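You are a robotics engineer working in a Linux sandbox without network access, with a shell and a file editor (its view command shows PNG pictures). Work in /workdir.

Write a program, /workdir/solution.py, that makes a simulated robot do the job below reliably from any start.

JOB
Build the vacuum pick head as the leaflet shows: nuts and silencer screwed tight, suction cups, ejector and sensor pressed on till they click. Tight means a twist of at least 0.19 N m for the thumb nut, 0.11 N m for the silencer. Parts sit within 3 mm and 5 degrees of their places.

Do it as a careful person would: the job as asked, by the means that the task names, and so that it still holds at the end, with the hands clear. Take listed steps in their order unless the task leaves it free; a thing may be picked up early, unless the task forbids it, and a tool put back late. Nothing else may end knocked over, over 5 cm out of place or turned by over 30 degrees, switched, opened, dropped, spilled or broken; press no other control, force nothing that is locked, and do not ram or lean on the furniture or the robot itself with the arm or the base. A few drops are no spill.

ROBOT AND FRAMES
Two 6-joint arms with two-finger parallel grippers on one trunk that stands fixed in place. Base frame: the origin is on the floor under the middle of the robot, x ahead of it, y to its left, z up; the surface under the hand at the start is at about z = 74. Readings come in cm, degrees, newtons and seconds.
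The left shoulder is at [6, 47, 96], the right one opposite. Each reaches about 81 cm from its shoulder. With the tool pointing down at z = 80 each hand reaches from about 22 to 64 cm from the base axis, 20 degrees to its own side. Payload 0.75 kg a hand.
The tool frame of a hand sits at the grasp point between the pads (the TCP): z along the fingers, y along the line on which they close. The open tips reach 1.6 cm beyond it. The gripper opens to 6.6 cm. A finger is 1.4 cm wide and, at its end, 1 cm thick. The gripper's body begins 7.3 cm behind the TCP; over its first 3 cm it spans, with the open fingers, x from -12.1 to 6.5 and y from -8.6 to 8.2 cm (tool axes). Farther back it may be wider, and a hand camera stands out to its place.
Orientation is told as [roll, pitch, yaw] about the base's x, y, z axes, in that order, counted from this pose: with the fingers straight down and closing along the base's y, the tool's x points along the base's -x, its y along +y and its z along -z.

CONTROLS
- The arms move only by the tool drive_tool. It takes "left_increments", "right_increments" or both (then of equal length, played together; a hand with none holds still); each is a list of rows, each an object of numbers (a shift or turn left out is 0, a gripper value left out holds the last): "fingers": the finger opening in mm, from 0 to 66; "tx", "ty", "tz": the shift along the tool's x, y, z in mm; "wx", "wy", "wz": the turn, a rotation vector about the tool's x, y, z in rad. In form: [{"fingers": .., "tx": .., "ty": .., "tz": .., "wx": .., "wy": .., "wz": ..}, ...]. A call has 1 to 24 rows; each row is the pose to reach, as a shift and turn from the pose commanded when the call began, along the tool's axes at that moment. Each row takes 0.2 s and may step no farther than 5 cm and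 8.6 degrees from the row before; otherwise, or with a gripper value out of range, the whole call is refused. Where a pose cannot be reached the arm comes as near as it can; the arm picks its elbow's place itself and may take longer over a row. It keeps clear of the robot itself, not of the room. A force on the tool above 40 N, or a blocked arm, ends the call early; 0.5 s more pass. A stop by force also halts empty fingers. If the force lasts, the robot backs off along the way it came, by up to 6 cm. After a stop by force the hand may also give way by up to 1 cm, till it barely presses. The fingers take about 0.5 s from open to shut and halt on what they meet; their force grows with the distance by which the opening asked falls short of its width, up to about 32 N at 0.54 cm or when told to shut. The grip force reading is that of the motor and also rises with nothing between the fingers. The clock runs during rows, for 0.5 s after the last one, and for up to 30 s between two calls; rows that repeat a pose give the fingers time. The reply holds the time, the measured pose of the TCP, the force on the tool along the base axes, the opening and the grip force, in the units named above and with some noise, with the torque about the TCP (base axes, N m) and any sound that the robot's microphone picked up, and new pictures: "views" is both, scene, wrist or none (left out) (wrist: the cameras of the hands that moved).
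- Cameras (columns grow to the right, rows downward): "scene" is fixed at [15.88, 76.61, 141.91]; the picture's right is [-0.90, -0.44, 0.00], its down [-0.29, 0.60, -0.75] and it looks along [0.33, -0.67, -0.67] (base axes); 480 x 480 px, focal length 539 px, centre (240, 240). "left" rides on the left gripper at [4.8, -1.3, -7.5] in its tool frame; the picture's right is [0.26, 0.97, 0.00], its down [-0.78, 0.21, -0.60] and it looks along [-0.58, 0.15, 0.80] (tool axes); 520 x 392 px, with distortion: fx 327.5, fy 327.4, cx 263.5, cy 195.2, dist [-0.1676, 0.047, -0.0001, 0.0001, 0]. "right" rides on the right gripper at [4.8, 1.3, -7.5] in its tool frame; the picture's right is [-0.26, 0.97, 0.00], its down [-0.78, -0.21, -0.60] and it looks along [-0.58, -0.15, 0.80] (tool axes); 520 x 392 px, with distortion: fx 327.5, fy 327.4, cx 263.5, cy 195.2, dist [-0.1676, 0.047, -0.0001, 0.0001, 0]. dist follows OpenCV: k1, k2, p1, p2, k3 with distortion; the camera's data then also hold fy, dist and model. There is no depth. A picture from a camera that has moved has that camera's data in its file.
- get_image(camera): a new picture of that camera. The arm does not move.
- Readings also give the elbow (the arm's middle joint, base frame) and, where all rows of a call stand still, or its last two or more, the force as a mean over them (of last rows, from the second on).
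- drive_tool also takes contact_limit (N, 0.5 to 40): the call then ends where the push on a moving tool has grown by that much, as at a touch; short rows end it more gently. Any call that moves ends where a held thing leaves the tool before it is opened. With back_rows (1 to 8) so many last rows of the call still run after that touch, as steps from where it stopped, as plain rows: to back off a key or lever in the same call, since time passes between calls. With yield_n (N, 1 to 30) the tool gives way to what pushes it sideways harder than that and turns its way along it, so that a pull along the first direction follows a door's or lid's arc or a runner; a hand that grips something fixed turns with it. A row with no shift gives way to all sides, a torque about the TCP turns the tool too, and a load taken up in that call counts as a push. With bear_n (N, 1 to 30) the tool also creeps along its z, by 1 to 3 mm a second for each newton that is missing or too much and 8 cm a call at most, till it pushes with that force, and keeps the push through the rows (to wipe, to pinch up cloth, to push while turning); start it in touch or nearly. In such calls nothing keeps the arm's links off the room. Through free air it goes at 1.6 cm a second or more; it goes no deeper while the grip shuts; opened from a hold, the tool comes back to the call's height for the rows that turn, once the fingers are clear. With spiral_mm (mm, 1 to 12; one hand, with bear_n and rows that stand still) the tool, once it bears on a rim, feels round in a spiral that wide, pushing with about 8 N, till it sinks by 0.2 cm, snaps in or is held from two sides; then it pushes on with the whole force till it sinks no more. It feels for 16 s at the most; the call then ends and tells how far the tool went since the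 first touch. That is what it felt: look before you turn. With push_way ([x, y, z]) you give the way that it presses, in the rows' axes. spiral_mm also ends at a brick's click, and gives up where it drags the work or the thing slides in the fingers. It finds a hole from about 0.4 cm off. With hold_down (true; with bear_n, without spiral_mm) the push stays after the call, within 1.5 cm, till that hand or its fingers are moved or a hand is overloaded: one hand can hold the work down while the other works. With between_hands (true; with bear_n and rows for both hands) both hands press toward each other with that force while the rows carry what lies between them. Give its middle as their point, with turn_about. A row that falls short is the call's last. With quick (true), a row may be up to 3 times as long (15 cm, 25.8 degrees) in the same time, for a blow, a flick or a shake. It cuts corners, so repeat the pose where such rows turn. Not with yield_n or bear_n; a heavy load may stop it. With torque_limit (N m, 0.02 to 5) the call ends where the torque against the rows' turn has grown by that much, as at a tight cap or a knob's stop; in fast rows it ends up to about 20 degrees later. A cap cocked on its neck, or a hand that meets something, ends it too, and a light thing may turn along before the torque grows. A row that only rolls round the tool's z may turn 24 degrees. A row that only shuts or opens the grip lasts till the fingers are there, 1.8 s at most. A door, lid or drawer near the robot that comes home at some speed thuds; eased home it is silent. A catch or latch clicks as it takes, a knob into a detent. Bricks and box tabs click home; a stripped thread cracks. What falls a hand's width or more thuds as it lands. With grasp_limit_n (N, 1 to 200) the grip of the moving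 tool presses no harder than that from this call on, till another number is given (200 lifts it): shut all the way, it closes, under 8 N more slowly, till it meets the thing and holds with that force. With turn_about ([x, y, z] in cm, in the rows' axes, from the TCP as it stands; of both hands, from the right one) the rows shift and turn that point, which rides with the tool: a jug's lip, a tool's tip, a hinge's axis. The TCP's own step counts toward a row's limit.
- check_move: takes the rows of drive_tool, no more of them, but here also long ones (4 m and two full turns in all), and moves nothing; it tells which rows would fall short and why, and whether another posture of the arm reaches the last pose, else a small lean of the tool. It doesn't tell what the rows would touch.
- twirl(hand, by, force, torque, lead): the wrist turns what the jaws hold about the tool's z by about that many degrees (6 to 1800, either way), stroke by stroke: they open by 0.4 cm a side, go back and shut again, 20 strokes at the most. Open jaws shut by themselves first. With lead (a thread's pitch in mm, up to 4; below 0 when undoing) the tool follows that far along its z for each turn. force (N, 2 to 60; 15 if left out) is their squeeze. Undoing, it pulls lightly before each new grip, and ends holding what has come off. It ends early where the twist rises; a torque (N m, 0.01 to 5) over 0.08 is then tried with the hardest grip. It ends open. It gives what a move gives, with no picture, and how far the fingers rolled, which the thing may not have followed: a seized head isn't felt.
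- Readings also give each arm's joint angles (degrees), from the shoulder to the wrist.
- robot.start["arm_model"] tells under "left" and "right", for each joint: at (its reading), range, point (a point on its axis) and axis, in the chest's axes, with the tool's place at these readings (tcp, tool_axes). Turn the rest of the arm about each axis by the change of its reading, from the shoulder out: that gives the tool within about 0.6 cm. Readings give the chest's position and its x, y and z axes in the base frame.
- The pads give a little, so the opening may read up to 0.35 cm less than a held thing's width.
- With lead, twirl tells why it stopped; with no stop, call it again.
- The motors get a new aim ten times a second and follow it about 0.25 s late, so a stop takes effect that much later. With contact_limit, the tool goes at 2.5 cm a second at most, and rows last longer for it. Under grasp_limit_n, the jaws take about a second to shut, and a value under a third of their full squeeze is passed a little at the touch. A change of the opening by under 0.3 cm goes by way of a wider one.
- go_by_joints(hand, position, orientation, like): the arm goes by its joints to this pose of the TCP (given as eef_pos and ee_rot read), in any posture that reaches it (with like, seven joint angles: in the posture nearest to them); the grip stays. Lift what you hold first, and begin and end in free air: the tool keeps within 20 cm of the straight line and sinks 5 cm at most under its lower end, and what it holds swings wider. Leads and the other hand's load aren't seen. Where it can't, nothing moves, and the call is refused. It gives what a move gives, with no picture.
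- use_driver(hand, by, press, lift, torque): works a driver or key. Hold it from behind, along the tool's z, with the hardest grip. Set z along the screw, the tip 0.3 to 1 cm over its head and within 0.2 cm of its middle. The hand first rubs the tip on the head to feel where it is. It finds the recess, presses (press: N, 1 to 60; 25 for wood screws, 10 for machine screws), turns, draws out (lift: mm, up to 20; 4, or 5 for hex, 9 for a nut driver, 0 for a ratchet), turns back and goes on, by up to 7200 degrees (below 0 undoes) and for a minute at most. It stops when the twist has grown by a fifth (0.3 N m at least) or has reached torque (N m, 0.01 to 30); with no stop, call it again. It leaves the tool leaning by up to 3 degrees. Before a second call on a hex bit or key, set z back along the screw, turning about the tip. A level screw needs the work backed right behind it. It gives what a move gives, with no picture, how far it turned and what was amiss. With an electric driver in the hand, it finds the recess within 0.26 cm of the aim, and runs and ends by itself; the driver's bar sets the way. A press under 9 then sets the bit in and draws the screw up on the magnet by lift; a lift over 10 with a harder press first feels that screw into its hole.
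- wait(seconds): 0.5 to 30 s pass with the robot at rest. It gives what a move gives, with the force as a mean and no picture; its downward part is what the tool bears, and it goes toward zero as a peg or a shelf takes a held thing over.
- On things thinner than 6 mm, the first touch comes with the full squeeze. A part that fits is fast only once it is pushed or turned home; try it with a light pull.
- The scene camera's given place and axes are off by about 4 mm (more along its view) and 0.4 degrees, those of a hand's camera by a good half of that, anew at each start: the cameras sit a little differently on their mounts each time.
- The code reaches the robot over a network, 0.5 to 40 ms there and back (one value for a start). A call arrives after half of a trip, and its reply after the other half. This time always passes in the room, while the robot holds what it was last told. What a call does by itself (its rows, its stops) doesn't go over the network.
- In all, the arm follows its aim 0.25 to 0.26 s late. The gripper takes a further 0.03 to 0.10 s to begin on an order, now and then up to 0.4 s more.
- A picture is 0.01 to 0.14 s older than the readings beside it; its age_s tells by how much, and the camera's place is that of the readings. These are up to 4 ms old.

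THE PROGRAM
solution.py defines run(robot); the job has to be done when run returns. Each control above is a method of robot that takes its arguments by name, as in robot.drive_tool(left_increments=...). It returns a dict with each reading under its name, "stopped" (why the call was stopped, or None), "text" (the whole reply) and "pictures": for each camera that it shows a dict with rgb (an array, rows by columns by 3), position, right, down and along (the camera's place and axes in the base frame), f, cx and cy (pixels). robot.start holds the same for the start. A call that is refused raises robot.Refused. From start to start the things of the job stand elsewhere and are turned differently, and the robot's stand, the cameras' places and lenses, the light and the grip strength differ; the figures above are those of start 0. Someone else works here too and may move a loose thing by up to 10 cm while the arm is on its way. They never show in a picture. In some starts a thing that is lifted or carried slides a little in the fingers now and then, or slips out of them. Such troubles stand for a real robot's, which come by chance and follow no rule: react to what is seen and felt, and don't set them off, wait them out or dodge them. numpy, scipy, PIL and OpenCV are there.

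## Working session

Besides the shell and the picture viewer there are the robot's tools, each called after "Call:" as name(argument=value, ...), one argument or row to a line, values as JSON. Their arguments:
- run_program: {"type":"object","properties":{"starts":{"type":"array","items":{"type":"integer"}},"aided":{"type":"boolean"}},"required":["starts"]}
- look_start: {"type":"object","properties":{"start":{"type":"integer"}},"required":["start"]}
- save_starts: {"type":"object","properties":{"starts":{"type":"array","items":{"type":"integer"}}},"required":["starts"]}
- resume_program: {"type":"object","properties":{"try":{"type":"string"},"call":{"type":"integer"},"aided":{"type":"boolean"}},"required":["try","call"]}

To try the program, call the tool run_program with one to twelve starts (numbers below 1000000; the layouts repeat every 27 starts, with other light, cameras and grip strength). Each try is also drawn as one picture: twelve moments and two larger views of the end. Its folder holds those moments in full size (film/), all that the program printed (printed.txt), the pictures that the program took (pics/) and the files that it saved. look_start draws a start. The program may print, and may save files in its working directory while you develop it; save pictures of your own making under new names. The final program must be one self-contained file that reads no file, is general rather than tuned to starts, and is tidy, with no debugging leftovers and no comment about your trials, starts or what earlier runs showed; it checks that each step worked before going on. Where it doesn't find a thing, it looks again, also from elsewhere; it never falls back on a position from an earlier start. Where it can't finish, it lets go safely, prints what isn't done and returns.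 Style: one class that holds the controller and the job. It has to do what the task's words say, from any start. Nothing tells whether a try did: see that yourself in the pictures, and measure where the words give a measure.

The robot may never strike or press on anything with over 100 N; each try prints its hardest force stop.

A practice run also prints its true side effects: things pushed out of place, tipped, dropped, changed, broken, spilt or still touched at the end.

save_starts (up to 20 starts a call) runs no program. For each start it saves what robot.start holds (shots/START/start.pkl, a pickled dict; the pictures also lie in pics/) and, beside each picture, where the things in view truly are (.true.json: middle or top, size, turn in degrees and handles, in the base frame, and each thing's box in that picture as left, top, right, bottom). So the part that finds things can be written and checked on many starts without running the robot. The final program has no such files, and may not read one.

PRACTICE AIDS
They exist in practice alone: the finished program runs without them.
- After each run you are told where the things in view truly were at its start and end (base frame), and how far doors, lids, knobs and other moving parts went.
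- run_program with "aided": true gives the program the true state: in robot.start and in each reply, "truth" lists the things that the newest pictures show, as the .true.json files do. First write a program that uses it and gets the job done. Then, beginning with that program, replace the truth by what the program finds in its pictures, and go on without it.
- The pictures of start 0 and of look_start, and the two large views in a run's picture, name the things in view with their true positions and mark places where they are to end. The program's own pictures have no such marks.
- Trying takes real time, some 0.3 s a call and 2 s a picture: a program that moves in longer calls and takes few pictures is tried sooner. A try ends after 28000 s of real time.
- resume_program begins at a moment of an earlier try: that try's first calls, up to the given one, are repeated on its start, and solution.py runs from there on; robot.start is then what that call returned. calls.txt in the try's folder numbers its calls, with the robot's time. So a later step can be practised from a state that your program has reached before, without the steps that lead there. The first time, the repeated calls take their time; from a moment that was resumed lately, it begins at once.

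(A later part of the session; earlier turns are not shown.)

Call:
run_program(
  starts=[2,4,5,6,8,11,12,14,17,20,23,25],
  aided=true,
)

```text
start 2: the program ran to its end; ended at 1303 s after 831 calls; force stops 0; side effects: none; picture: runs/027_start2/film.png
truly, at the start (base frame, cm): pick head body middle [53.0, -2.2, 76.4], turned -9.0 degrees; brass stem middle [65.9, 24.4, 76.6], turned -149.0 degrees; brass stem middle [48.2, 48.5, 76.6], turned 15.0 degrees; brass stem middle [48.1, 10.2, 76.6], turned 0.0 degrees; brass stem middle [51.8, 15.3, 76.6], turned 55.0 degrees; retaining strip middle [59.3, -29.1, 75.6], turned -86.0 degrees; thumb nut middle [66.7, -25.0, 74.7], turned -60.0 degrees; thumb nut middle [44.1, -34.6, 74.7], turned 117.0 degrees; silencer middle [46.2, -18.2, 76.8], turned 143.0 degrees; ejector cartridge middle [34.1, 9.5, 75.6], turned 125.0 degrees; vacuum sensor middle [32.2, -24.8, 75.6], turned 104.0 degrees; suction cup middle [40.2, 42.2, 74.9], turned 1.0 degrees; suction cup middle [71.3, 24.5, 74.9], turned -163.0 degrees; suction cup middle [43.3, 10.1, 74.9], turned -149.0 degrees; suction cup middle [31.9, 32.3, 74.9], turned -69.0 degrees; fitting stand middle [47.2, -21.7, 75.0], turned -100.0 degrees
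truly, at the end (base frame, cm): pick head body middle [41.2, 6.2, 76.4], turned -66.0 degrees; brass stem middle [41.7, -1.8, 78.0], turned 162.0 degrees; brass stem middle [39.7, 2.8, 78.0], turned -55.0 degrees; brass stem middle [35.6, 11.9, 78.0], turned -22.0 degrees; brass stem middle [37.6, 7.4, 78.0], turned 17.0 degrees; retaining strip middle [38.6, 5.1, 77.3], turned -66.0 degrees; thumb nut middle [33.5, 16.4, 78.4], turned -52.0 degrees; thumb nut middle [43.6, -6.3, 78.4], turned -48.0 degrees; silencer middle [46.2, -18.2, 76.8], turned 143.0 degrees; ejector cartridge middle [32.2, 24.2, 75.6], turned 140.0 degrees; vacuum sensor middle [32.2, -24.8, 75.6], turned 104.0 degrees; suction cup middle [40.2, 42.2, 74.9], turned 1.0 degrees; suction cup middle [71.3, 24.5, 74.9], turned -163.0 degrees; suction cup middle [38.2, 28.0, 74.9], turned -134.0 degrees; suction cup middle [31.9, 32.3, 74.9], turned -69.0 degrees; stem stand middle [50.5, 32.0, 74.9], turned -90.0 degrees
Stopped: a step failed again and again (the body is not to be seen)
Not done: nut, silencer, ejector, sensor, cup, cup, cup, cup

start 4: the program ran to its end; ended at 1045 s after 689 calls; force stops 0; side effects: none; picture: runs/027_start4/film.png
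truly, at the start (base frame, cm): pick head body middle [48.3, -10.6, 76.4], turned 180.0 degrees; brass stem middle [45.1, 4.0, 76.6], turned 104.0 degrees; brass stem middle [48.4, 10.0, 76.6], turned 54.0 degrees; brass stem middle [47.0, 15.4, 76.6], turned 161.0 degrees; retaining strip middle [58.9, -36.0, 75.6], turned -87.0 degrees; thumb nut middle [52.1, -22.1, 74.7], turned -38.0 degrees; thumb nut middle [28.2, -17.9, 74.7], turned -74.0 degrees; silencer middle [26.8, -29.1, 76.2], turned -156.0 degrees; ejector cartridge middle [41.9, -0.5, 75.6], turned 161.0 degrees; vacuum sensor middle [50.9, -39.7, 75.6], turned 45.0 degrees; suction cup middle [48.5, 30.0, 74.9], turned -133.0 degrees; suction cup middle [44.0, 26.6, 75.1], turned -127.0 degrees; suction cup middle [56.2, 4.5, 74.9], turned 39.0 degrees; suction cup middle [36.3, -0.3, 74.9], turned 54.0 degrees; fitting stand middle [40.5, -32.0, 75.0], turned -90.0 degrees; stem stand middle [34.0, 24.7, 74.9], turned -126.0 degrees
truly, at the end (base frame, cm): pick head body middle [37.4, -15.7, 76.4], turned -172.0 degrees; brass stem middle [44.4, -11.9, 78.0], turned 95.0 degrees; brass stem middle [29.6, -14.0, 78.0], turned -72.0 degrees; brass stem middle [39.5, -12.6, 78.0], turned 63.0 degrees; brass stem middle [34.5, -13.3, 78.0], turned 145.0 degrees; retaining strip middle [37.0, -13.0, 77.3], turned -172.0 degrees; thumb nut middle [52.1, -22.1, 74.7], turned -38.0 degrees; thumb nut middle [29.1, -4.3, 74.7], turned -86.0 degrees; silencer middle [26.8, -29.1, 76.2], turned -156.0 degrees; ejector cartridge middle [41.9, -0.5, 75.6], turned 161.0 degrees; vacuum sensor middle [50.9, -39.7, 75.6], turned 45.0 degrees; suction cup middle [48.5, 30.0, 74.9], turned -133.0 degrees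; suction cup middle [44.0, 26.6, 75.1], turned -127.0 degrees; suction cup middle [56.2, 4.5, 74.9], turned 39.0 degrees; suction cup middle [36.3, -0.3, 74.9], turned 54.0 degrees; stem stand middle [34.0, 24.7, 74.9], turned -126.0 degrees
Stopped: a step failed again and again (the body is not where it was)
Not done: nut, nut, silencer, ejector, sensor, cup, cup, cup, cup

start 5: the program ran to its end; ended at 1084 s after 667 calls; force stops 0; side effects: none; picture: runs/027_start5/film.png
truly, at the start (base frame, cm): pick head body middle [30.1, 8.7, 76.4], turned 90.0 degrees; brass stem middle [53.2, 12.9, 76.6], turned -104.0 degrees; brass stem middle [41.5, 7.7, 76.6], turned 161.0 degrees; brass stem middle [36.7, -14.8, 76.6], turned -127.0 degrees; brass stem middle [48.3, -8.9, 76.6], turned -110.0 degrees; retaining strip middle [58.4, -33.5, 75.6], turned 104.0 degrees; thumb nut middle [46.6, -18.1, 74.7], turned 121.0 degrees; thumb nut middle [41.0, -45.2, 75.0], turned -109.0 degrees; silencer middle [29.3, -19.8, 76.2], turned -105.0 degrees; ejector cartridge middle [33.5, -8.9, 75.6], turned 49.0 degrees; vacuum sensor middle [48.6, -4.0, 75.6], turned -5.0 degrees; suction cup middle [34.7, 40.3, 74.9], turned 56.0 degrees; suction cup middle [59.3, 11.5, 74.9], turned -11.0 degrees; suction cup middle [34.7, 26.9, 74.9], turned 0.0 degrees; suction cup middle [39.7, -4.1, 74.9], turned 109.0 degrees; fitting stand middle [37.8, -36.3, 75.0], turned -85.0 degrees
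truly, at the end (base frame, cm): pick head body middle [30.0, 8.6, 76.4], turned 90.0 degrees; brass stem middle [32.8, 11.1, 78.0], turned -119.0 degrees; brass stem middle [32.8, 6.1, 78.0], turned 146.0 degrees; brass stem middle [32.8, 1.1, 78.0], turned -112.0 degrees; brass stem middle [32.8, 16.1, 78.0], turned -112.0 degrees; retaining strip middle [32.8, 8.7, 77.3], turned 90.0 degrees; thumb nut middle [32.8, -3.8, 78.4], turned 131.0 degrees; thumb nut middle [32.9, 21.0, 78.4], turned -142.0 degrees; silencer middle [26.7, 8.6, 78.0], turned 96.0 degrees; ejector cartridge middle [26.7, 3.1, 76.7], turned 48.0 degrees; vacuum sensor middle [26.8, 14.1, 77.2], turned -90.0 degrees; suction cup middle [32.8, 11.1, 81.0], turned 11.0 degrees; suction cup middle [32.8, 16.1, 81.0], turned -42.0 degrees; suction cup middle [32.8, 6.1, 81.0], turned -29.0 degrees; suction cup middle [32.8, 1.1, 81.0], turned 109.0 degrees; stem stand middle [45.5, 27.0, 74.9], turned -90.0 degrees
The pick head is built.

start 6: the program ran to its end; ended at 1619 s after 1110 calls; force stops 0; side effects: none; picture: runs/027_start6/film.png
truly, at the start (base frame, cm): pick head body middle [40.3, -6.0, 76.4], turned -110.0 degrees; brass stem middle [40.1, 17.5, 76.6], turned -78.0 degrees; brass stem middle [32.4, 25.3, 76.6], turned 115.0 degrees; brass stem middle [30.8, 18.1, 76.6], turned 72.0 degrees; brass stem middle [54.3, 3.4, 76.6], turned 110.0 degrees; retaining strip middle [58.5, -32.1, 75.5], turned -100.0 degrees; thumb nut middle [42.8, -39.4, 75.3], turned 162.0 degrees; thumb nut middle [74.9, -30.9, 74.7], turned -158.0 degrees; silencer middle [69.7, -23.9, 76.2], turned -22.0 degrees; ejector cartridge middle [52.0, -28.0, 75.6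], turned -16.0 degrees; vacuum sensor middle [36.7, -45.2, 75.6], turned -6.0 degrees; suction cup middle [58.0, 18.2, 74.9], turned -47.0 degrees; suction cup middle [56.6, -6.5, 74.9], turned -82.0 degrees; suction cup middle [57.9, 8.9, 74.9], turned -23.0 degrees; fitting stand middle [45.5, -32.0, 75.0], turned -90.0 degrees; stem stand middle [50.5, 27.0, 74.9], turned -90.0 degrees
truly, at the end (base frame, cm): pick head body middle [38.8, -5.7, 76.4], turned -115.0 degrees; brass stem middle [39.4, 2.3, 78.0], turned -85.0 degrees; brass stem middle [37.2, -2.2, 78.0], turned 136.0 degrees; brass stem middle [33.0, -11.3, 78.0], turned 105.0 degrees; brass stem middle [35.1, -6.8, 78.0], turned 72.0 degrees; retaining strip middle [36.1, -4.5, 77.3], turned -115.0 degrees; thumb nut middle [41.5, 6.7, 78.4], turned -155.0 degrees; thumb nut middle [31.0, -15.7, 78.4], turned -125.0 degrees; silencer middle [41.7, -7.1, 78.0], turned -32.0 degrees; ejector cartridge middle [44.0, -2.1, 76.6], turned -141.0 degrees; vacuum sensor middle [39.4, -12.1, 77.2], turned 65.0 degrees; suction cup middle [37.2, -2.2, 81.0], turned -101.0 degrees; suction cup middle [39.4, 2.3, 81.0], turned -87.0 degrees; suction cup middle [35.1, -6.8, 81.0], turned -75.0 degrees; suction cup middle [33.0, -11.3, 81.0], turned 139.0 degrees; fitting stand middle [45.5, -32.0, 75.0], turned -90.0 degrees
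The pick head is built.

start 8: the program ran to its end; ended at 1878 s after 1271 calls; force stops 0; side effects: none; picture: runs/027_start8/film.png
truly, at the start (base frame, cm): pick head body middle [43.8, -3.4, 76.4], turned -98.0 degrees; brass stem middle [32.3, 37.2, 76.6], turned -83.0 degrees; brass stem middle [57.5, 10.0, 76.6], turned -127.0 degrees; brass stem middle [26.6, 25.8, 76.6], turned -146.0 degrees; brass stem middle [32.2, 6.2, 76.6], turned 103.0 degrees; retaining strip middle [53.3, -35.6, 75.6], turned -85.0 degrees; thumb nut middle [60.2, -40.9, 74.7], turned 72.0 degrees; thumb nut middle [41.2, -47.5, 74.7], turned 18.0 degrees; silencer middle [28.0, -24.3, 76.2], turned -89.0 degrees; ejector cartridge middle [39.3, -26.0, 76.2], turned 61.0 degrees; vacuum sensor middle [42.9, -21.6, 75.1], turned 3.0 degrees; suction cup middle [28.8, 1.1, 74.9], turned 4.0 degrees; suction cup middle [61.8, 17.8, 74.9], turned -173.0 degrees; suction cup middle [53.7, 34.3, 75.0], turned 148.0 degrees; suction cup middle [29.8, -5.9, 74.9], turned 5.0 degrees; stem stand middle [48.2, 24.4, 74.9], turned -107.0 degrees
truly, at the end (base frame, cm): pick head body middle [40.2, -5.7, 76.4], turned -104.0 degrees; brass stem middle [35.6, -12.3, 78.0], turned -48.0 degrees; brass stem middle [36.8, -7.4, 78.0], turned -159.0 degrees; brass stem middle [39.3, 2.3, 78.0], turned -160.0 degrees; brass stem middle [38.1, -2.6, 78.0], turned 72.0 degrees; retaining strip middle [37.4, -4.9, 77.3], turned -104.0 degrees; thumb nut middle [34.4, -17.0, 78.4], turned 90.0 degrees; thumb nut middle [40.5, 7.0, 78.4], turned 58.0 degrees; silencer middle [43.4, -6.5, 78.0], turned -81.0 degrees; ejector cartridge middle [44.7, -1.1, 76.7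], turned -138.0 degrees; vacuum sensor middle [42.0, -11.8, 77.2], turned 76.0 degrees; suction cup middle [39.3, 2.3, 81.0], turned 3.0 degrees; suction cup middle [36.8, -7.4, 81.0], turned 156.0 degrees; suction cup middle [35.6, -12.3, 81.0], turned 27.0 degrees; suction cup middle [38.1, -2.6, 81.0], turned 5.0 degrees; fitting stand middle [40.9, -33.0, 75.0], turned -88.0 degrees
The pick head is built.

start 11: the program ran to its end; ended at 1418 s after 916 calls; force stops 0; side effects: none; picture: runs/027_start11/film.png
truly, at the start (base frame, cm): pick head body middle [37.9, -7.0, 76.4], turned -91.0 degrees; brass stem middle [55.4, -5.5, 76.6], turned 28.0 degrees; brass stem middle [58.7, 26.1, 76.6], turned -170.0 degrees; brass stem middle [46.7, 11.8, 76.6], turned -175.0 degrees; brass stem middle [26.1, 29.5, 76.6], turned 153.0 degrees; retaining strip middle [28.3, -38.9, 74.4], turned -82.0 degrees; thumb nut middle [49.6, 5.2, 74.7], turned 159.0 degrees; thumb nut middle [59.2, -23.4, 74.7], turned 52.0 degrees; silencer middle [62.4, -32.7, 76.2], turned -129.0 degrees; ejector cartridge middle [35.5, -44.7, 75.6], turned 156.0 degrees; vacuum sensor middle [51.9, -25.3, 75.6], turned 92.0 degrees; suction cup middle [48.2, 39.6, 74.9], turned -14.0 degrees; suction cup middle [50.6, 33.6, 75.5], turned -5.0 degrees; suction cup middle [55.8, 19.3, 74.9], turned -102.0 degrees; suction cup middle [31.1, 11.9, 74.9], turned -128.0 degrees; stem stand middle [45.5, 27.0, 74.9], turned -90.0 degrees
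truly, at the end (base frame, cm): pick head body middle [37.7, -7.3, 76.4], turned -90.0 degrees; brass stem middle [34.8, -9.7, 78.0], turned 47.0 degrees; brass stem middle [34.8, -4.8, 78.0], turned 146.0 degrees; brass stem middle [34.8, -14.8, 78.0], turned 108.0 degrees; brass stem middle [34.8, 0.2, 78.0], turned 124.0 degrees; retaining strip middle [34.8, -7.3, 77.3], turned -90.0 degrees; thumb nut middle [34.8, 5.1, 78.4], turned 79.0 degrees; thumb nut middle [34.8, -19.7, 78.4], turned -111.0 degrees; silencer middle [40.9, -7.3, 78.0], turned 98.0 degrees; ejector cartridge middle [40.9, -1.8, 76.6], turned -159.0 degrees; vacuum sensor middle [40.9, -12.8, 77.2], turned 90.0 degrees; suction cup middle [34.8, -4.8, 81.0], turned -60.0 degrees; suction cup middle [33.3, 29.8, 74.9], turned 11.0 degrees; suction cup middle [34.8, -9.7, 81.0], turned -133.0 degrees; suction cup middle [34.8, 0.2, 81.0], turned -128.0 degrees; stem stand middle [45.5, 27.0, 74.9], turned -90.0 degrees
Stopped: a step failed again and again (the body is not where it was)
Not done: cup

start 12: the program ran to its end; ended at 870 s after 569 calls; force stops 0; side effects: none; picture: runs/027_start12/film.png
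truly, at the start (base frame, cm): pick head body middle [43.6, -10.0, 76.4], turned 176.0 degrees; brass stem middle [33.4, 18.8, 76.6], turned 36.0 degrees; brass stem middle [56.8, 6.6, 76.6], turned -11.0 degrees; brass stem middle [42.8, 2.5, 76.6], turned 161.0 degrees; brass stem middle [51.2, 37.1, 76.6], turned 94.0 degrees; retaining strip middle [62.8, -41.9, 75.0], turned -97.0 degrees; thumb nut middle [35.1, -34.8, 74.7], turned 31.0 degrees; thumb nut middle [32.0, -29.3, 74.7], turned -47.0 degrees; silencer middle [46.1, -43.9, 76.8], turned 55.0 degrees; ejector cartridge middle [60.1, -22.9, 75.6], turned 150.0 degrees; vacuum sensor middle [39.8, -24.3, 75.6], turned 169.0 degrees; suction cup middle [34.7, 27.2, 74.9], turned 176.0 degrees; suction cup middle [64.6, 33.0, 74.9], turned -50.0 degrees; suction cup middle [67.7, 25.8, 74.9], turned 144.0 degrees; suction cup middle [60.9, 12.0, 74.9], turned -160.0 degrees; fitting stand middle [46.9, -37.6, 75.0], turned -84.0 degrees
truly, at the end (base frame, cm): pick head body middle [42.7, -10.4, 76.4], turned 146.0 degrees; brass stem middle [42.2, -6.7, 78.0], turned -44.0 degrees; brass stem middle [46.4, -9.4, 78.0], turned -30.0 degrees; brass stem middle [50.6, -12.2, 78.0], turned 140.0 degrees; brass stem middle [38.1, -3.9, 78.0], turned 45.0 degrees; retaining strip middle [44.4, -8.1, 77.3], turned 146.0 degrees; thumb nut middle [32.2, -21.9, 74.7], turned 45.0 degrees; thumb nut middle [27.3, -16.0, 74.7], turned -29.0 degrees; silencer middle [46.1, -43.9, 76.8], turned 55.0 degrees; vacuum sensor middle [39.8, -24.3, 75.6], turned 169.0 degrees; suction cup middle [34.7, 27.2, 74.9], turned 176.0 degrees; suction cup middle [64.6, 33.0, 74.9], turned -50.0 degrees; suction cup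 middle [67.7, 25.8, 74.9], turned 144.0 degrees; suction cup middle [60.9, 12.0, 74.9], turned -160.0 degrees; fitting stand middle [46.9, -37.6, 75.0], turned -84.0 degrees; stem stand middle [50.5, 22.0, 74.9], turned -90.0 degrees
Stopped: a step failed again and again (the body is not where it was)
Not done: nut, nut, silencer, ejector, sensor, cup, cup, cup, cup

start 14: the program ran to its end; ended at 574 s after 333 calls; force stops 0; side effects: none; picture: runs/027_start14/film.png
truly, at the start (base frame, cm): pick head body middle [41.4, 7.9, 76.4], turned -90.0 degrees; brass stem middle [49.8, 34.8, 77.3], turned 116.0 degrees; brass stem middle [27.6, 29.3, 76.6], turned -104.0 degrees; brass stem middle [31.3, 22.2, 76.6], turned 107.0 degrees; brass stem middle [44.4, 37.7, 77.2], turned 168.0 degrees; retaining strip middle [73.8, -24.4, 74.4], turned 79.0 degrees; thumb nut middle [51.6, 3.6, 74.7], turned -19.0 degrees; thumb nut middle [34.7, -18.8, 75.3], turned 0.0 degrees; silencer middle [30.7, 13.8, 76.2], turned -33.0 degrees; ejector cartridge middle [34.8, -40.9, 75.6], turned 145.0 degrees; vacuum sensor middle [29.6, -4.3, 75.6], turned 159.0 degrees; suction cup middle [56.5, 17.0, 74.9], turned 50.0 degrees; suction cup middle [56.2, 25.4, 74.9], turned 107.0 degrees; suction cup middle [35.7, 26.3, 74.9], turned -52.0 degrees; suction cup middle [46.6, 48.9, 75.1], turned 178.0 degrees; fitting stand middle [40.4, -23.9, 75.0], turned -73.0 degrees
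truly, at the end (base frame, cm): pick head body middle [41.4, 8.0, 76.4], turned -90.0 degrees; brass stem middle [38.4, 0.5, 78.0], turned 70.0 degrees; brass stem middle [38.5, 10.5, 78.0], turned -104.0 degrees; brass stem middle [38.6, 15.4, 78.0], turned 106.0 degrees; brass stem middle [38.5, 5.5, 78.0], turned 122.0 degrees; retaining strip middle [73.8, -24.4, 74.4], turned 79.0 degrees; thumb nut middle [51.6, 3.6, 74.7], turned -19.0 degrees; thumb nut middle [34.7, -18.8, 75.3], turned 0.0 degrees; silencer middle [30.7, 13.8, 76.2], turned -33.0 degrees; ejector cartridge middle [34.8, -40.9, 75.6], turned 145.0 degrees; suction cup middle [56.5, 17.0, 74.9], turned 50.0 degrees; suction cup middle [56.2, 25.4, 74.9], turned 107.0 degrees; suction cup middle [35.7, 26.3, 74.9], turned -52.0 degrees; suction cup middle [46.6, 48.9, 75.1], turned 178.0 degrees; fitting stand middle [40.4, -23.9, 75.0], turned -73.0 degrees; strip rest middle [53.5, -24.5, 74.6], turned -90.0 degrees
Stopped: a step failed again and again (the strip lies out of reach)
Not done: strip, nut, nut, silencer, ejector, sensor, cup, cup, cup, cup

start 17: the program ran to its end; ended at 1161 s after 710 calls; force stops 0; side effects: none; picture: runs/027_start17/film.png
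truly, at the start (base frame, cm): pick head body middle [39.7, -3.7, 76.4], turned -90.0 degrees; brass stem middle [48.0, 45.0, 76.6], turned 159.0 degrees; brass stem middle [28.7, 30.8, 76.6], turned 163.0 degrees; brass stem middle [52.4, 6.7, 76.6], turned 103.0 degrees; brass stem middle [40.0, 22.8, 77.2], turned 111.0 degrees; retaining strip middle [58.3, -42.2, 74.4], turned 47.0 degrees; thumb nut middle [29.3, -12.9, 74.7], turned -36.0 degrees; thumb nut middle [47.5, -23.2, 74.7], turned -29.0 degrees; silencer middle [53.7, -1.7, 76.2], turned 163.0 degrees; ejector cartridge middle [26.3, -40.3, 76.2], turned -148.0 degrees; vacuum sensor middle [37.2, -31.2, 75.4], turned -126.0 degrees; suction cup middle [56.4, 12.4, 74.9], turned -126.0 degrees; suction cup middle [58.8, 3.2, 74.9], turned -23.0 degrees; suction cup middle [29.4, 4.6, 74.9], turned -67.0 degrees; suction cup middle [51.8, -15.1, 74.9], turned -13.0 degrees; fitting stand middle [29.6, -33.6, 75.0], turned -85.0 degrees
truly, at the end (base frame, cm): pick head body middle [39.9, -4.7, 76.4], turned -90.0 degrees; brass stem middle [37.0, -12.1, 78.0], turned 154.0 degrees; brass stem middle [37.0, -7.2, 78.0], turned -151.0 degrees; brass stem middle [37.0, -2.2, 78.0], turned 87.0 degrees; brass stem middle [37.0, 2.8, 78.0], turned 96.0 degrees; retaining strip middle [36.9, -4.6, 77.3], turned 90.0 degrees; thumb nut middle [37.0, 7.7, 78.4], turned -42.0 degrees; thumb nut middle [37.0, -17.1, 78.4], turned -52.0 degrees; silencer middle [43.1, -4.6, 78.0], turned -167.0 degrees; ejector cartridge middle [43.1, 0.9, 76.6], turned 105.0 degrees; vacuum sensor middle [43.1, -10.1, 77.2], turned 90.0 degrees; suction cup middle [37.0, -7.2, 81.0], turned -156.0 degrees; suction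 cup middle [37.0, -12.1, 81.0], turned -52.0 degrees; suction cup middle [37.0, 2.8, 81.0], turned -68.0 degrees; suction cup middle [37.0, -2.2, 81.0], turned 17.0 degrees; strip rest middle [48.5, -34.5, 74.6], turned -90.0 degrees
The pick head is built.

start 20: the program ran to its end; ended at 1391 s after 934 calls; force stops 0; side effects: none; picture: runs/027_start20/film.png
truly, at the start (base frame, cm): pick head body middle [47.4, -6.3, 76.4], turned 95.0 degrees; brass stem middle [37.3, 24.5, 76.6], turned -70.0 degrees; brass stem middle [58.9, 2.0, 76.6], turned -167.0 degrees; brass stem middle [63.1, 17.3, 76.6], turned 16.0 degrees; brass stem middle [60.4, 31.1, 74.8], turned -117.0 degrees; retaining strip middle [32.9, -19.4, 74.4], turned -84.0 degrees; thumb nut middle [42.7, -40.2, 75.3], turned -69.0 degrees; thumb nut middle [59.9, -22.8, 74.7], turned -161.0 degrees; silencer middle [42.0, -26.5, 76.8], turned -163.0 degrees; ejector cartridge middle [61.7, -5.0, 75.6], turned 81.0 degrees; vacuum sensor middle [49.8, -47.9, 75.6], turned 79.0 degrees; suction cup middle [36.1, 16.7, 74.9], turned 127.0 degrees; suction cup middle [57.5, 43.0, 74.9], turned 160.0 degrees; suction cup middle [52.8, 13.0, 74.9], turned 51.0 degrees; suction cup middle [39.2, 33.7, 74.9], turned 27.0 degrees; fitting stand middle [45.5, -32.0, 75.0], turned -90.0 degrees
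truly, at the end (base frame, cm): pick head body middle [45.2, -4.5, 76.4], turned 92.0 degrees; brass stem middle [48.3, -11.9, 78.0], turned 17.0 degrees; brass stem middle [48.0, -1.9, 78.0], turned 179.0 degrees; brass stem middle [48.2, -6.9, 78.0], turned 30.0 degrees; brass stem middle [47.8, 3.1, 78.0], turned -145.0 degrees; retaining strip middle [48.0, -4.5, 77.3], turned -88.0 degrees; thumb nut middle [42.3, 5.9, 75.3], turned 103.0 degrees; thumb nut middle [48.4, -16.8, 78.4], turned -172.0 degrees; silencer middle [42.0, -26.5, 76.8], turned -163.0 degrees; ejector cartridge middle [61.7, -5.0, 75.6], turned 81.0 degrees; vacuum sensor middle [49.8, -47.9, 75.6], turned 79.0 degrees; suction cup middle [36.1, 16.7, 74.9], turned 127.0 degrees; suction cup middle [57.5, 43.0, 74.9], turned 160.0 degrees; suction cup middle [52.8, 13.0, 74.9], turned 51.0 degrees; suction cup middle [39.2, 33.7, 74.9], turned 27.0 degrees; fitting stand middle [45.5, -32.0, 75.0], turned -90.0 degrees
Stopped: a step failed again and again (the fingers did not close on the part as they should)
Not done: nut, silencer, ejector, sensor, cup, cup, cup, cup

start 23: the program ran to its end; ended at 893 s after 569 calls; force stops 0; side effects: none; picture: runs/027_start23/film.png
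truly, at the start (base frame, cm): pick head body middle [42.1, 1.7, 76.4], turned -137.0 degrees; brass stem middle [67.0, 34.7, 76.6], turned -138.0 degrees; brass stem middle [46.3, 30.8, 77.2], turned -174.0 degrees; brass stem middle [41.8, 26.6, 76.6], turned -21.0 degrees; brass stem middle [63.1, 8.7, 76.6], turned 55.0 degrees; retaining strip middle [65.5, -30.5, 75.2], turned 26.0 degrees; thumb nut middle [39.0, -17.3, 74.7], turned -80.0 degrees; thumb nut middle [65.2, -9.4, 74.7], turned -125.0 degrees; silencer middle [44.9, -15.8, 76.2], turned 2.0 degrees; ejector cartridge middle [65.0, -14.7, 75.6], turned -4.0 degrees; vacuum sensor middle [42.5, -28.7, 76.2], turned -166.0 degrees; suction cup middle [60.7, 18.7, 74.9], turned -142.0 degrees; suction cup middle [40.7, 19.9, 74.9], turned -52.0 degrees; suction cup middle [36.8, 41.6, 74.9], turned -56.0 degrees; fitting stand middle [43.8, -31.8, 75.0], turned -102.0 degrees; strip rest middle [58.5, -29.5, 74.6], turned -90.0 degrees
truly, at the end (base frame, cm): pick head body middle [42.2, -5.8, 76.4], turned -131.0 degrees; brass stem middle [38.4, -5.8, 78.0], turned 172.0 degrees; brass stem middle [41.7, -2.0, 78.0], turned 127.0 degrees; brass stem middle [45.1, 1.7, 78.0], turned -53.0 degrees; brass stem middle [35.1, -9.5, 78.0], turned 37.0 degrees; retaining strip middle [40.2, -3.9, 77.3], turned 49.0 degrees; thumb nut middle [48.3, 5.4, 79.0], turned 174.0 degrees; thumb nut middle [65.2, -9.4, 74.7], turned -125.0 degrees; silencer middle [44.9, -15.8, 76.2], turned 2.0 degrees; ejector cartridge middle [65.0, -14.7, 75.6], turned -4.0 degrees; vacuum sensor middle [42.5, -28.7, 76.2], turned -166.0 degrees; suction cup middle [60.7, 18.7, 74.9], turned -142.0 degrees; suction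 cup middle [40.7, 19.9, 74.9], turned -52.0 degrees; suction cup middle [52.1, 38.9, 75.5], turned -149.0 degrees; suction cup middle [36.8, 41.6, 74.9], turned -56.0 degrees; fitting stand middle [43.8, -31.8, 75.0], turned -102.0 degrees
Stopped: a step failed again and again (the nut cannot be grasped on its seat)
Not done: nut, nut, silencer, ejector, sensor, cup, cup, cup, cup

start 25: the program ran to its end; ended at 1125 s after 759 calls; force stops 0; side effects: none; picture: runs/027_start25/film.png
truly, at the start (base frame, cm): pick head body middle [40.8, 7.3, 76.4], turned 4.0 degrees; brass stem middle [64.0, 26.7, 76.6], turned 121.0 degrees; brass stem middle [43.0, 36.9, 77.2], turned -35.0 degrees; brass stem middle [38.6, 41.4, 76.6], turned 151.0 degrees; brass stem middle [30.6, 23.8, 76.6], turned -179.0 degrees; retaining strip middle [53.9, -41.6, 75.6], turned 80.0 degrees; thumb nut middle [39.9, -24.4, 75.3], turned -43.0 degrees; thumb nut middle [27.5, -21.5, 74.7], turned 65.0 degrees; silencer middle [62.9, -29.0, 76.2], turned 120.0 degrees; ejector cartridge middle [43.0, -9.1, 75.6], turned 103.0 degrees; vacuum sensor middle [45.0, -14.4, 75.6], turned -29.0 degrees; suction cup middle [36.7, 21.3, 74.9], turned -120.0 degrees; suction cup middle [48.7, 44.5, 74.9], turned 113.0 degrees; suction cup middle [57.7, 21.5, 74.9], turned -69.0 degrees; suction cup middle [49.1, -4.8, 74.9], turned -17.0 degrees; fitting stand middle [41.0, -32.5, 75.0], turned -88.0 degrees
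truly, at the end (base frame, cm): pick head body middle [37.7, 3.9, 76.4], turned 41.0 degrees; brass stem middle [45.2, 6.6, 78.0], turned 87.0 degrees; brass stem middle [41.4, 3.4, 78.0], turned -69.0 degrees; brass stem middle [33.9, -3.2, 78.0], turned 58.0 degrees; brass stem middle [37.7, 0.1, 78.0], turned 130.0 degrees; retaining strip middle [39.7, 1.7, 77.3], turned 41.0 degrees; thumb nut middle [29.5, 20.1, 74.7], turned -69.0 degrees; thumb nut middle [30.2, -6.4, 78.4], turned 1.0 degrees; silencer middle [62.9, -29.0, 76.2], turned 120.0 degrees; suction cup middle [36.7, 21.3, 74.9], turned -120.0 degrees; suction cup middle [48.7, 44.5, 74.9], turned 113.0 degrees; suction cup middle [57.7, 21.5, 74.9], turned -69.0 degrees; suction cup middle [49.1, -4.8, 74.9], turned -17.0 degrees; stem stand middle [46.6, 28.5, 74.9], turned -90.0 degrees; fitting stand middle [41.0, -32.5, 75.0], turned -88.0 degrees
Stopped: a step failed again and again (the body is not where it was)
Not done: nut, silencer, ejector, sensor, cup, cup, cup, cup
```

```bash
cd /workdir && ls && wc -l src/* && cat brief.sh last.sh
```

```text
__pycache__
an1.py
an2.py
brief.sh
build.sh
calls.py
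ed.py
exp.py
geo.py
last.sh
m_body.py
m_fing.py
maps.py
meas.py
off.py
old
pics
pics.py
rp.py
runs
shots
show.py
solution.py
src
start0
sv.py
t1.py
t10.py
t11.py
t12.py
t13.py
t14.py
t15.py
t16.py
t17.py
t18.py
t19.py
t2.py
t20.py
t21.py
t22.py
t3.py
t4.py
t5.py
t6.py
t7.py
t8.py
t9.py
tmp
track.py
   171 src/a_base.py
   180 src/b_vision.py
   440 src/c_parts.py
   297 src/c_scene.py
   483 src/d_ctrl.py
   221 src/e_plan.py
   483 src/f_job.py
    17 src/x_probe.py
    90 src/z_dev.py
  2382 total
#!/bin/bash
# brief.sh START [width]: only the main events
./last.sh $1 ${2:-170} | grep -E "SETBACK|REACH|STOP|SOUND|SHIFT|BODY|SWEEP|Trace|Error|real|CK|calibrated|no clear|dragged" | sed 's/np.float64//g; s/array//g' | awk '/ CK /{printf "%s%s ", $1, $3; c=1; next}{if(c)print ""; c=0; print}'
#!/bin/bash
# last.sh [start] [width]
cut -c1-${2:-260} $(ls -d /workdir/runs/*_start${1:-0} | tail -1)/notes.txt | tr -s ' ' | sed 's/-0\. /0 /g; s/ 0\. / 0 /g'
```

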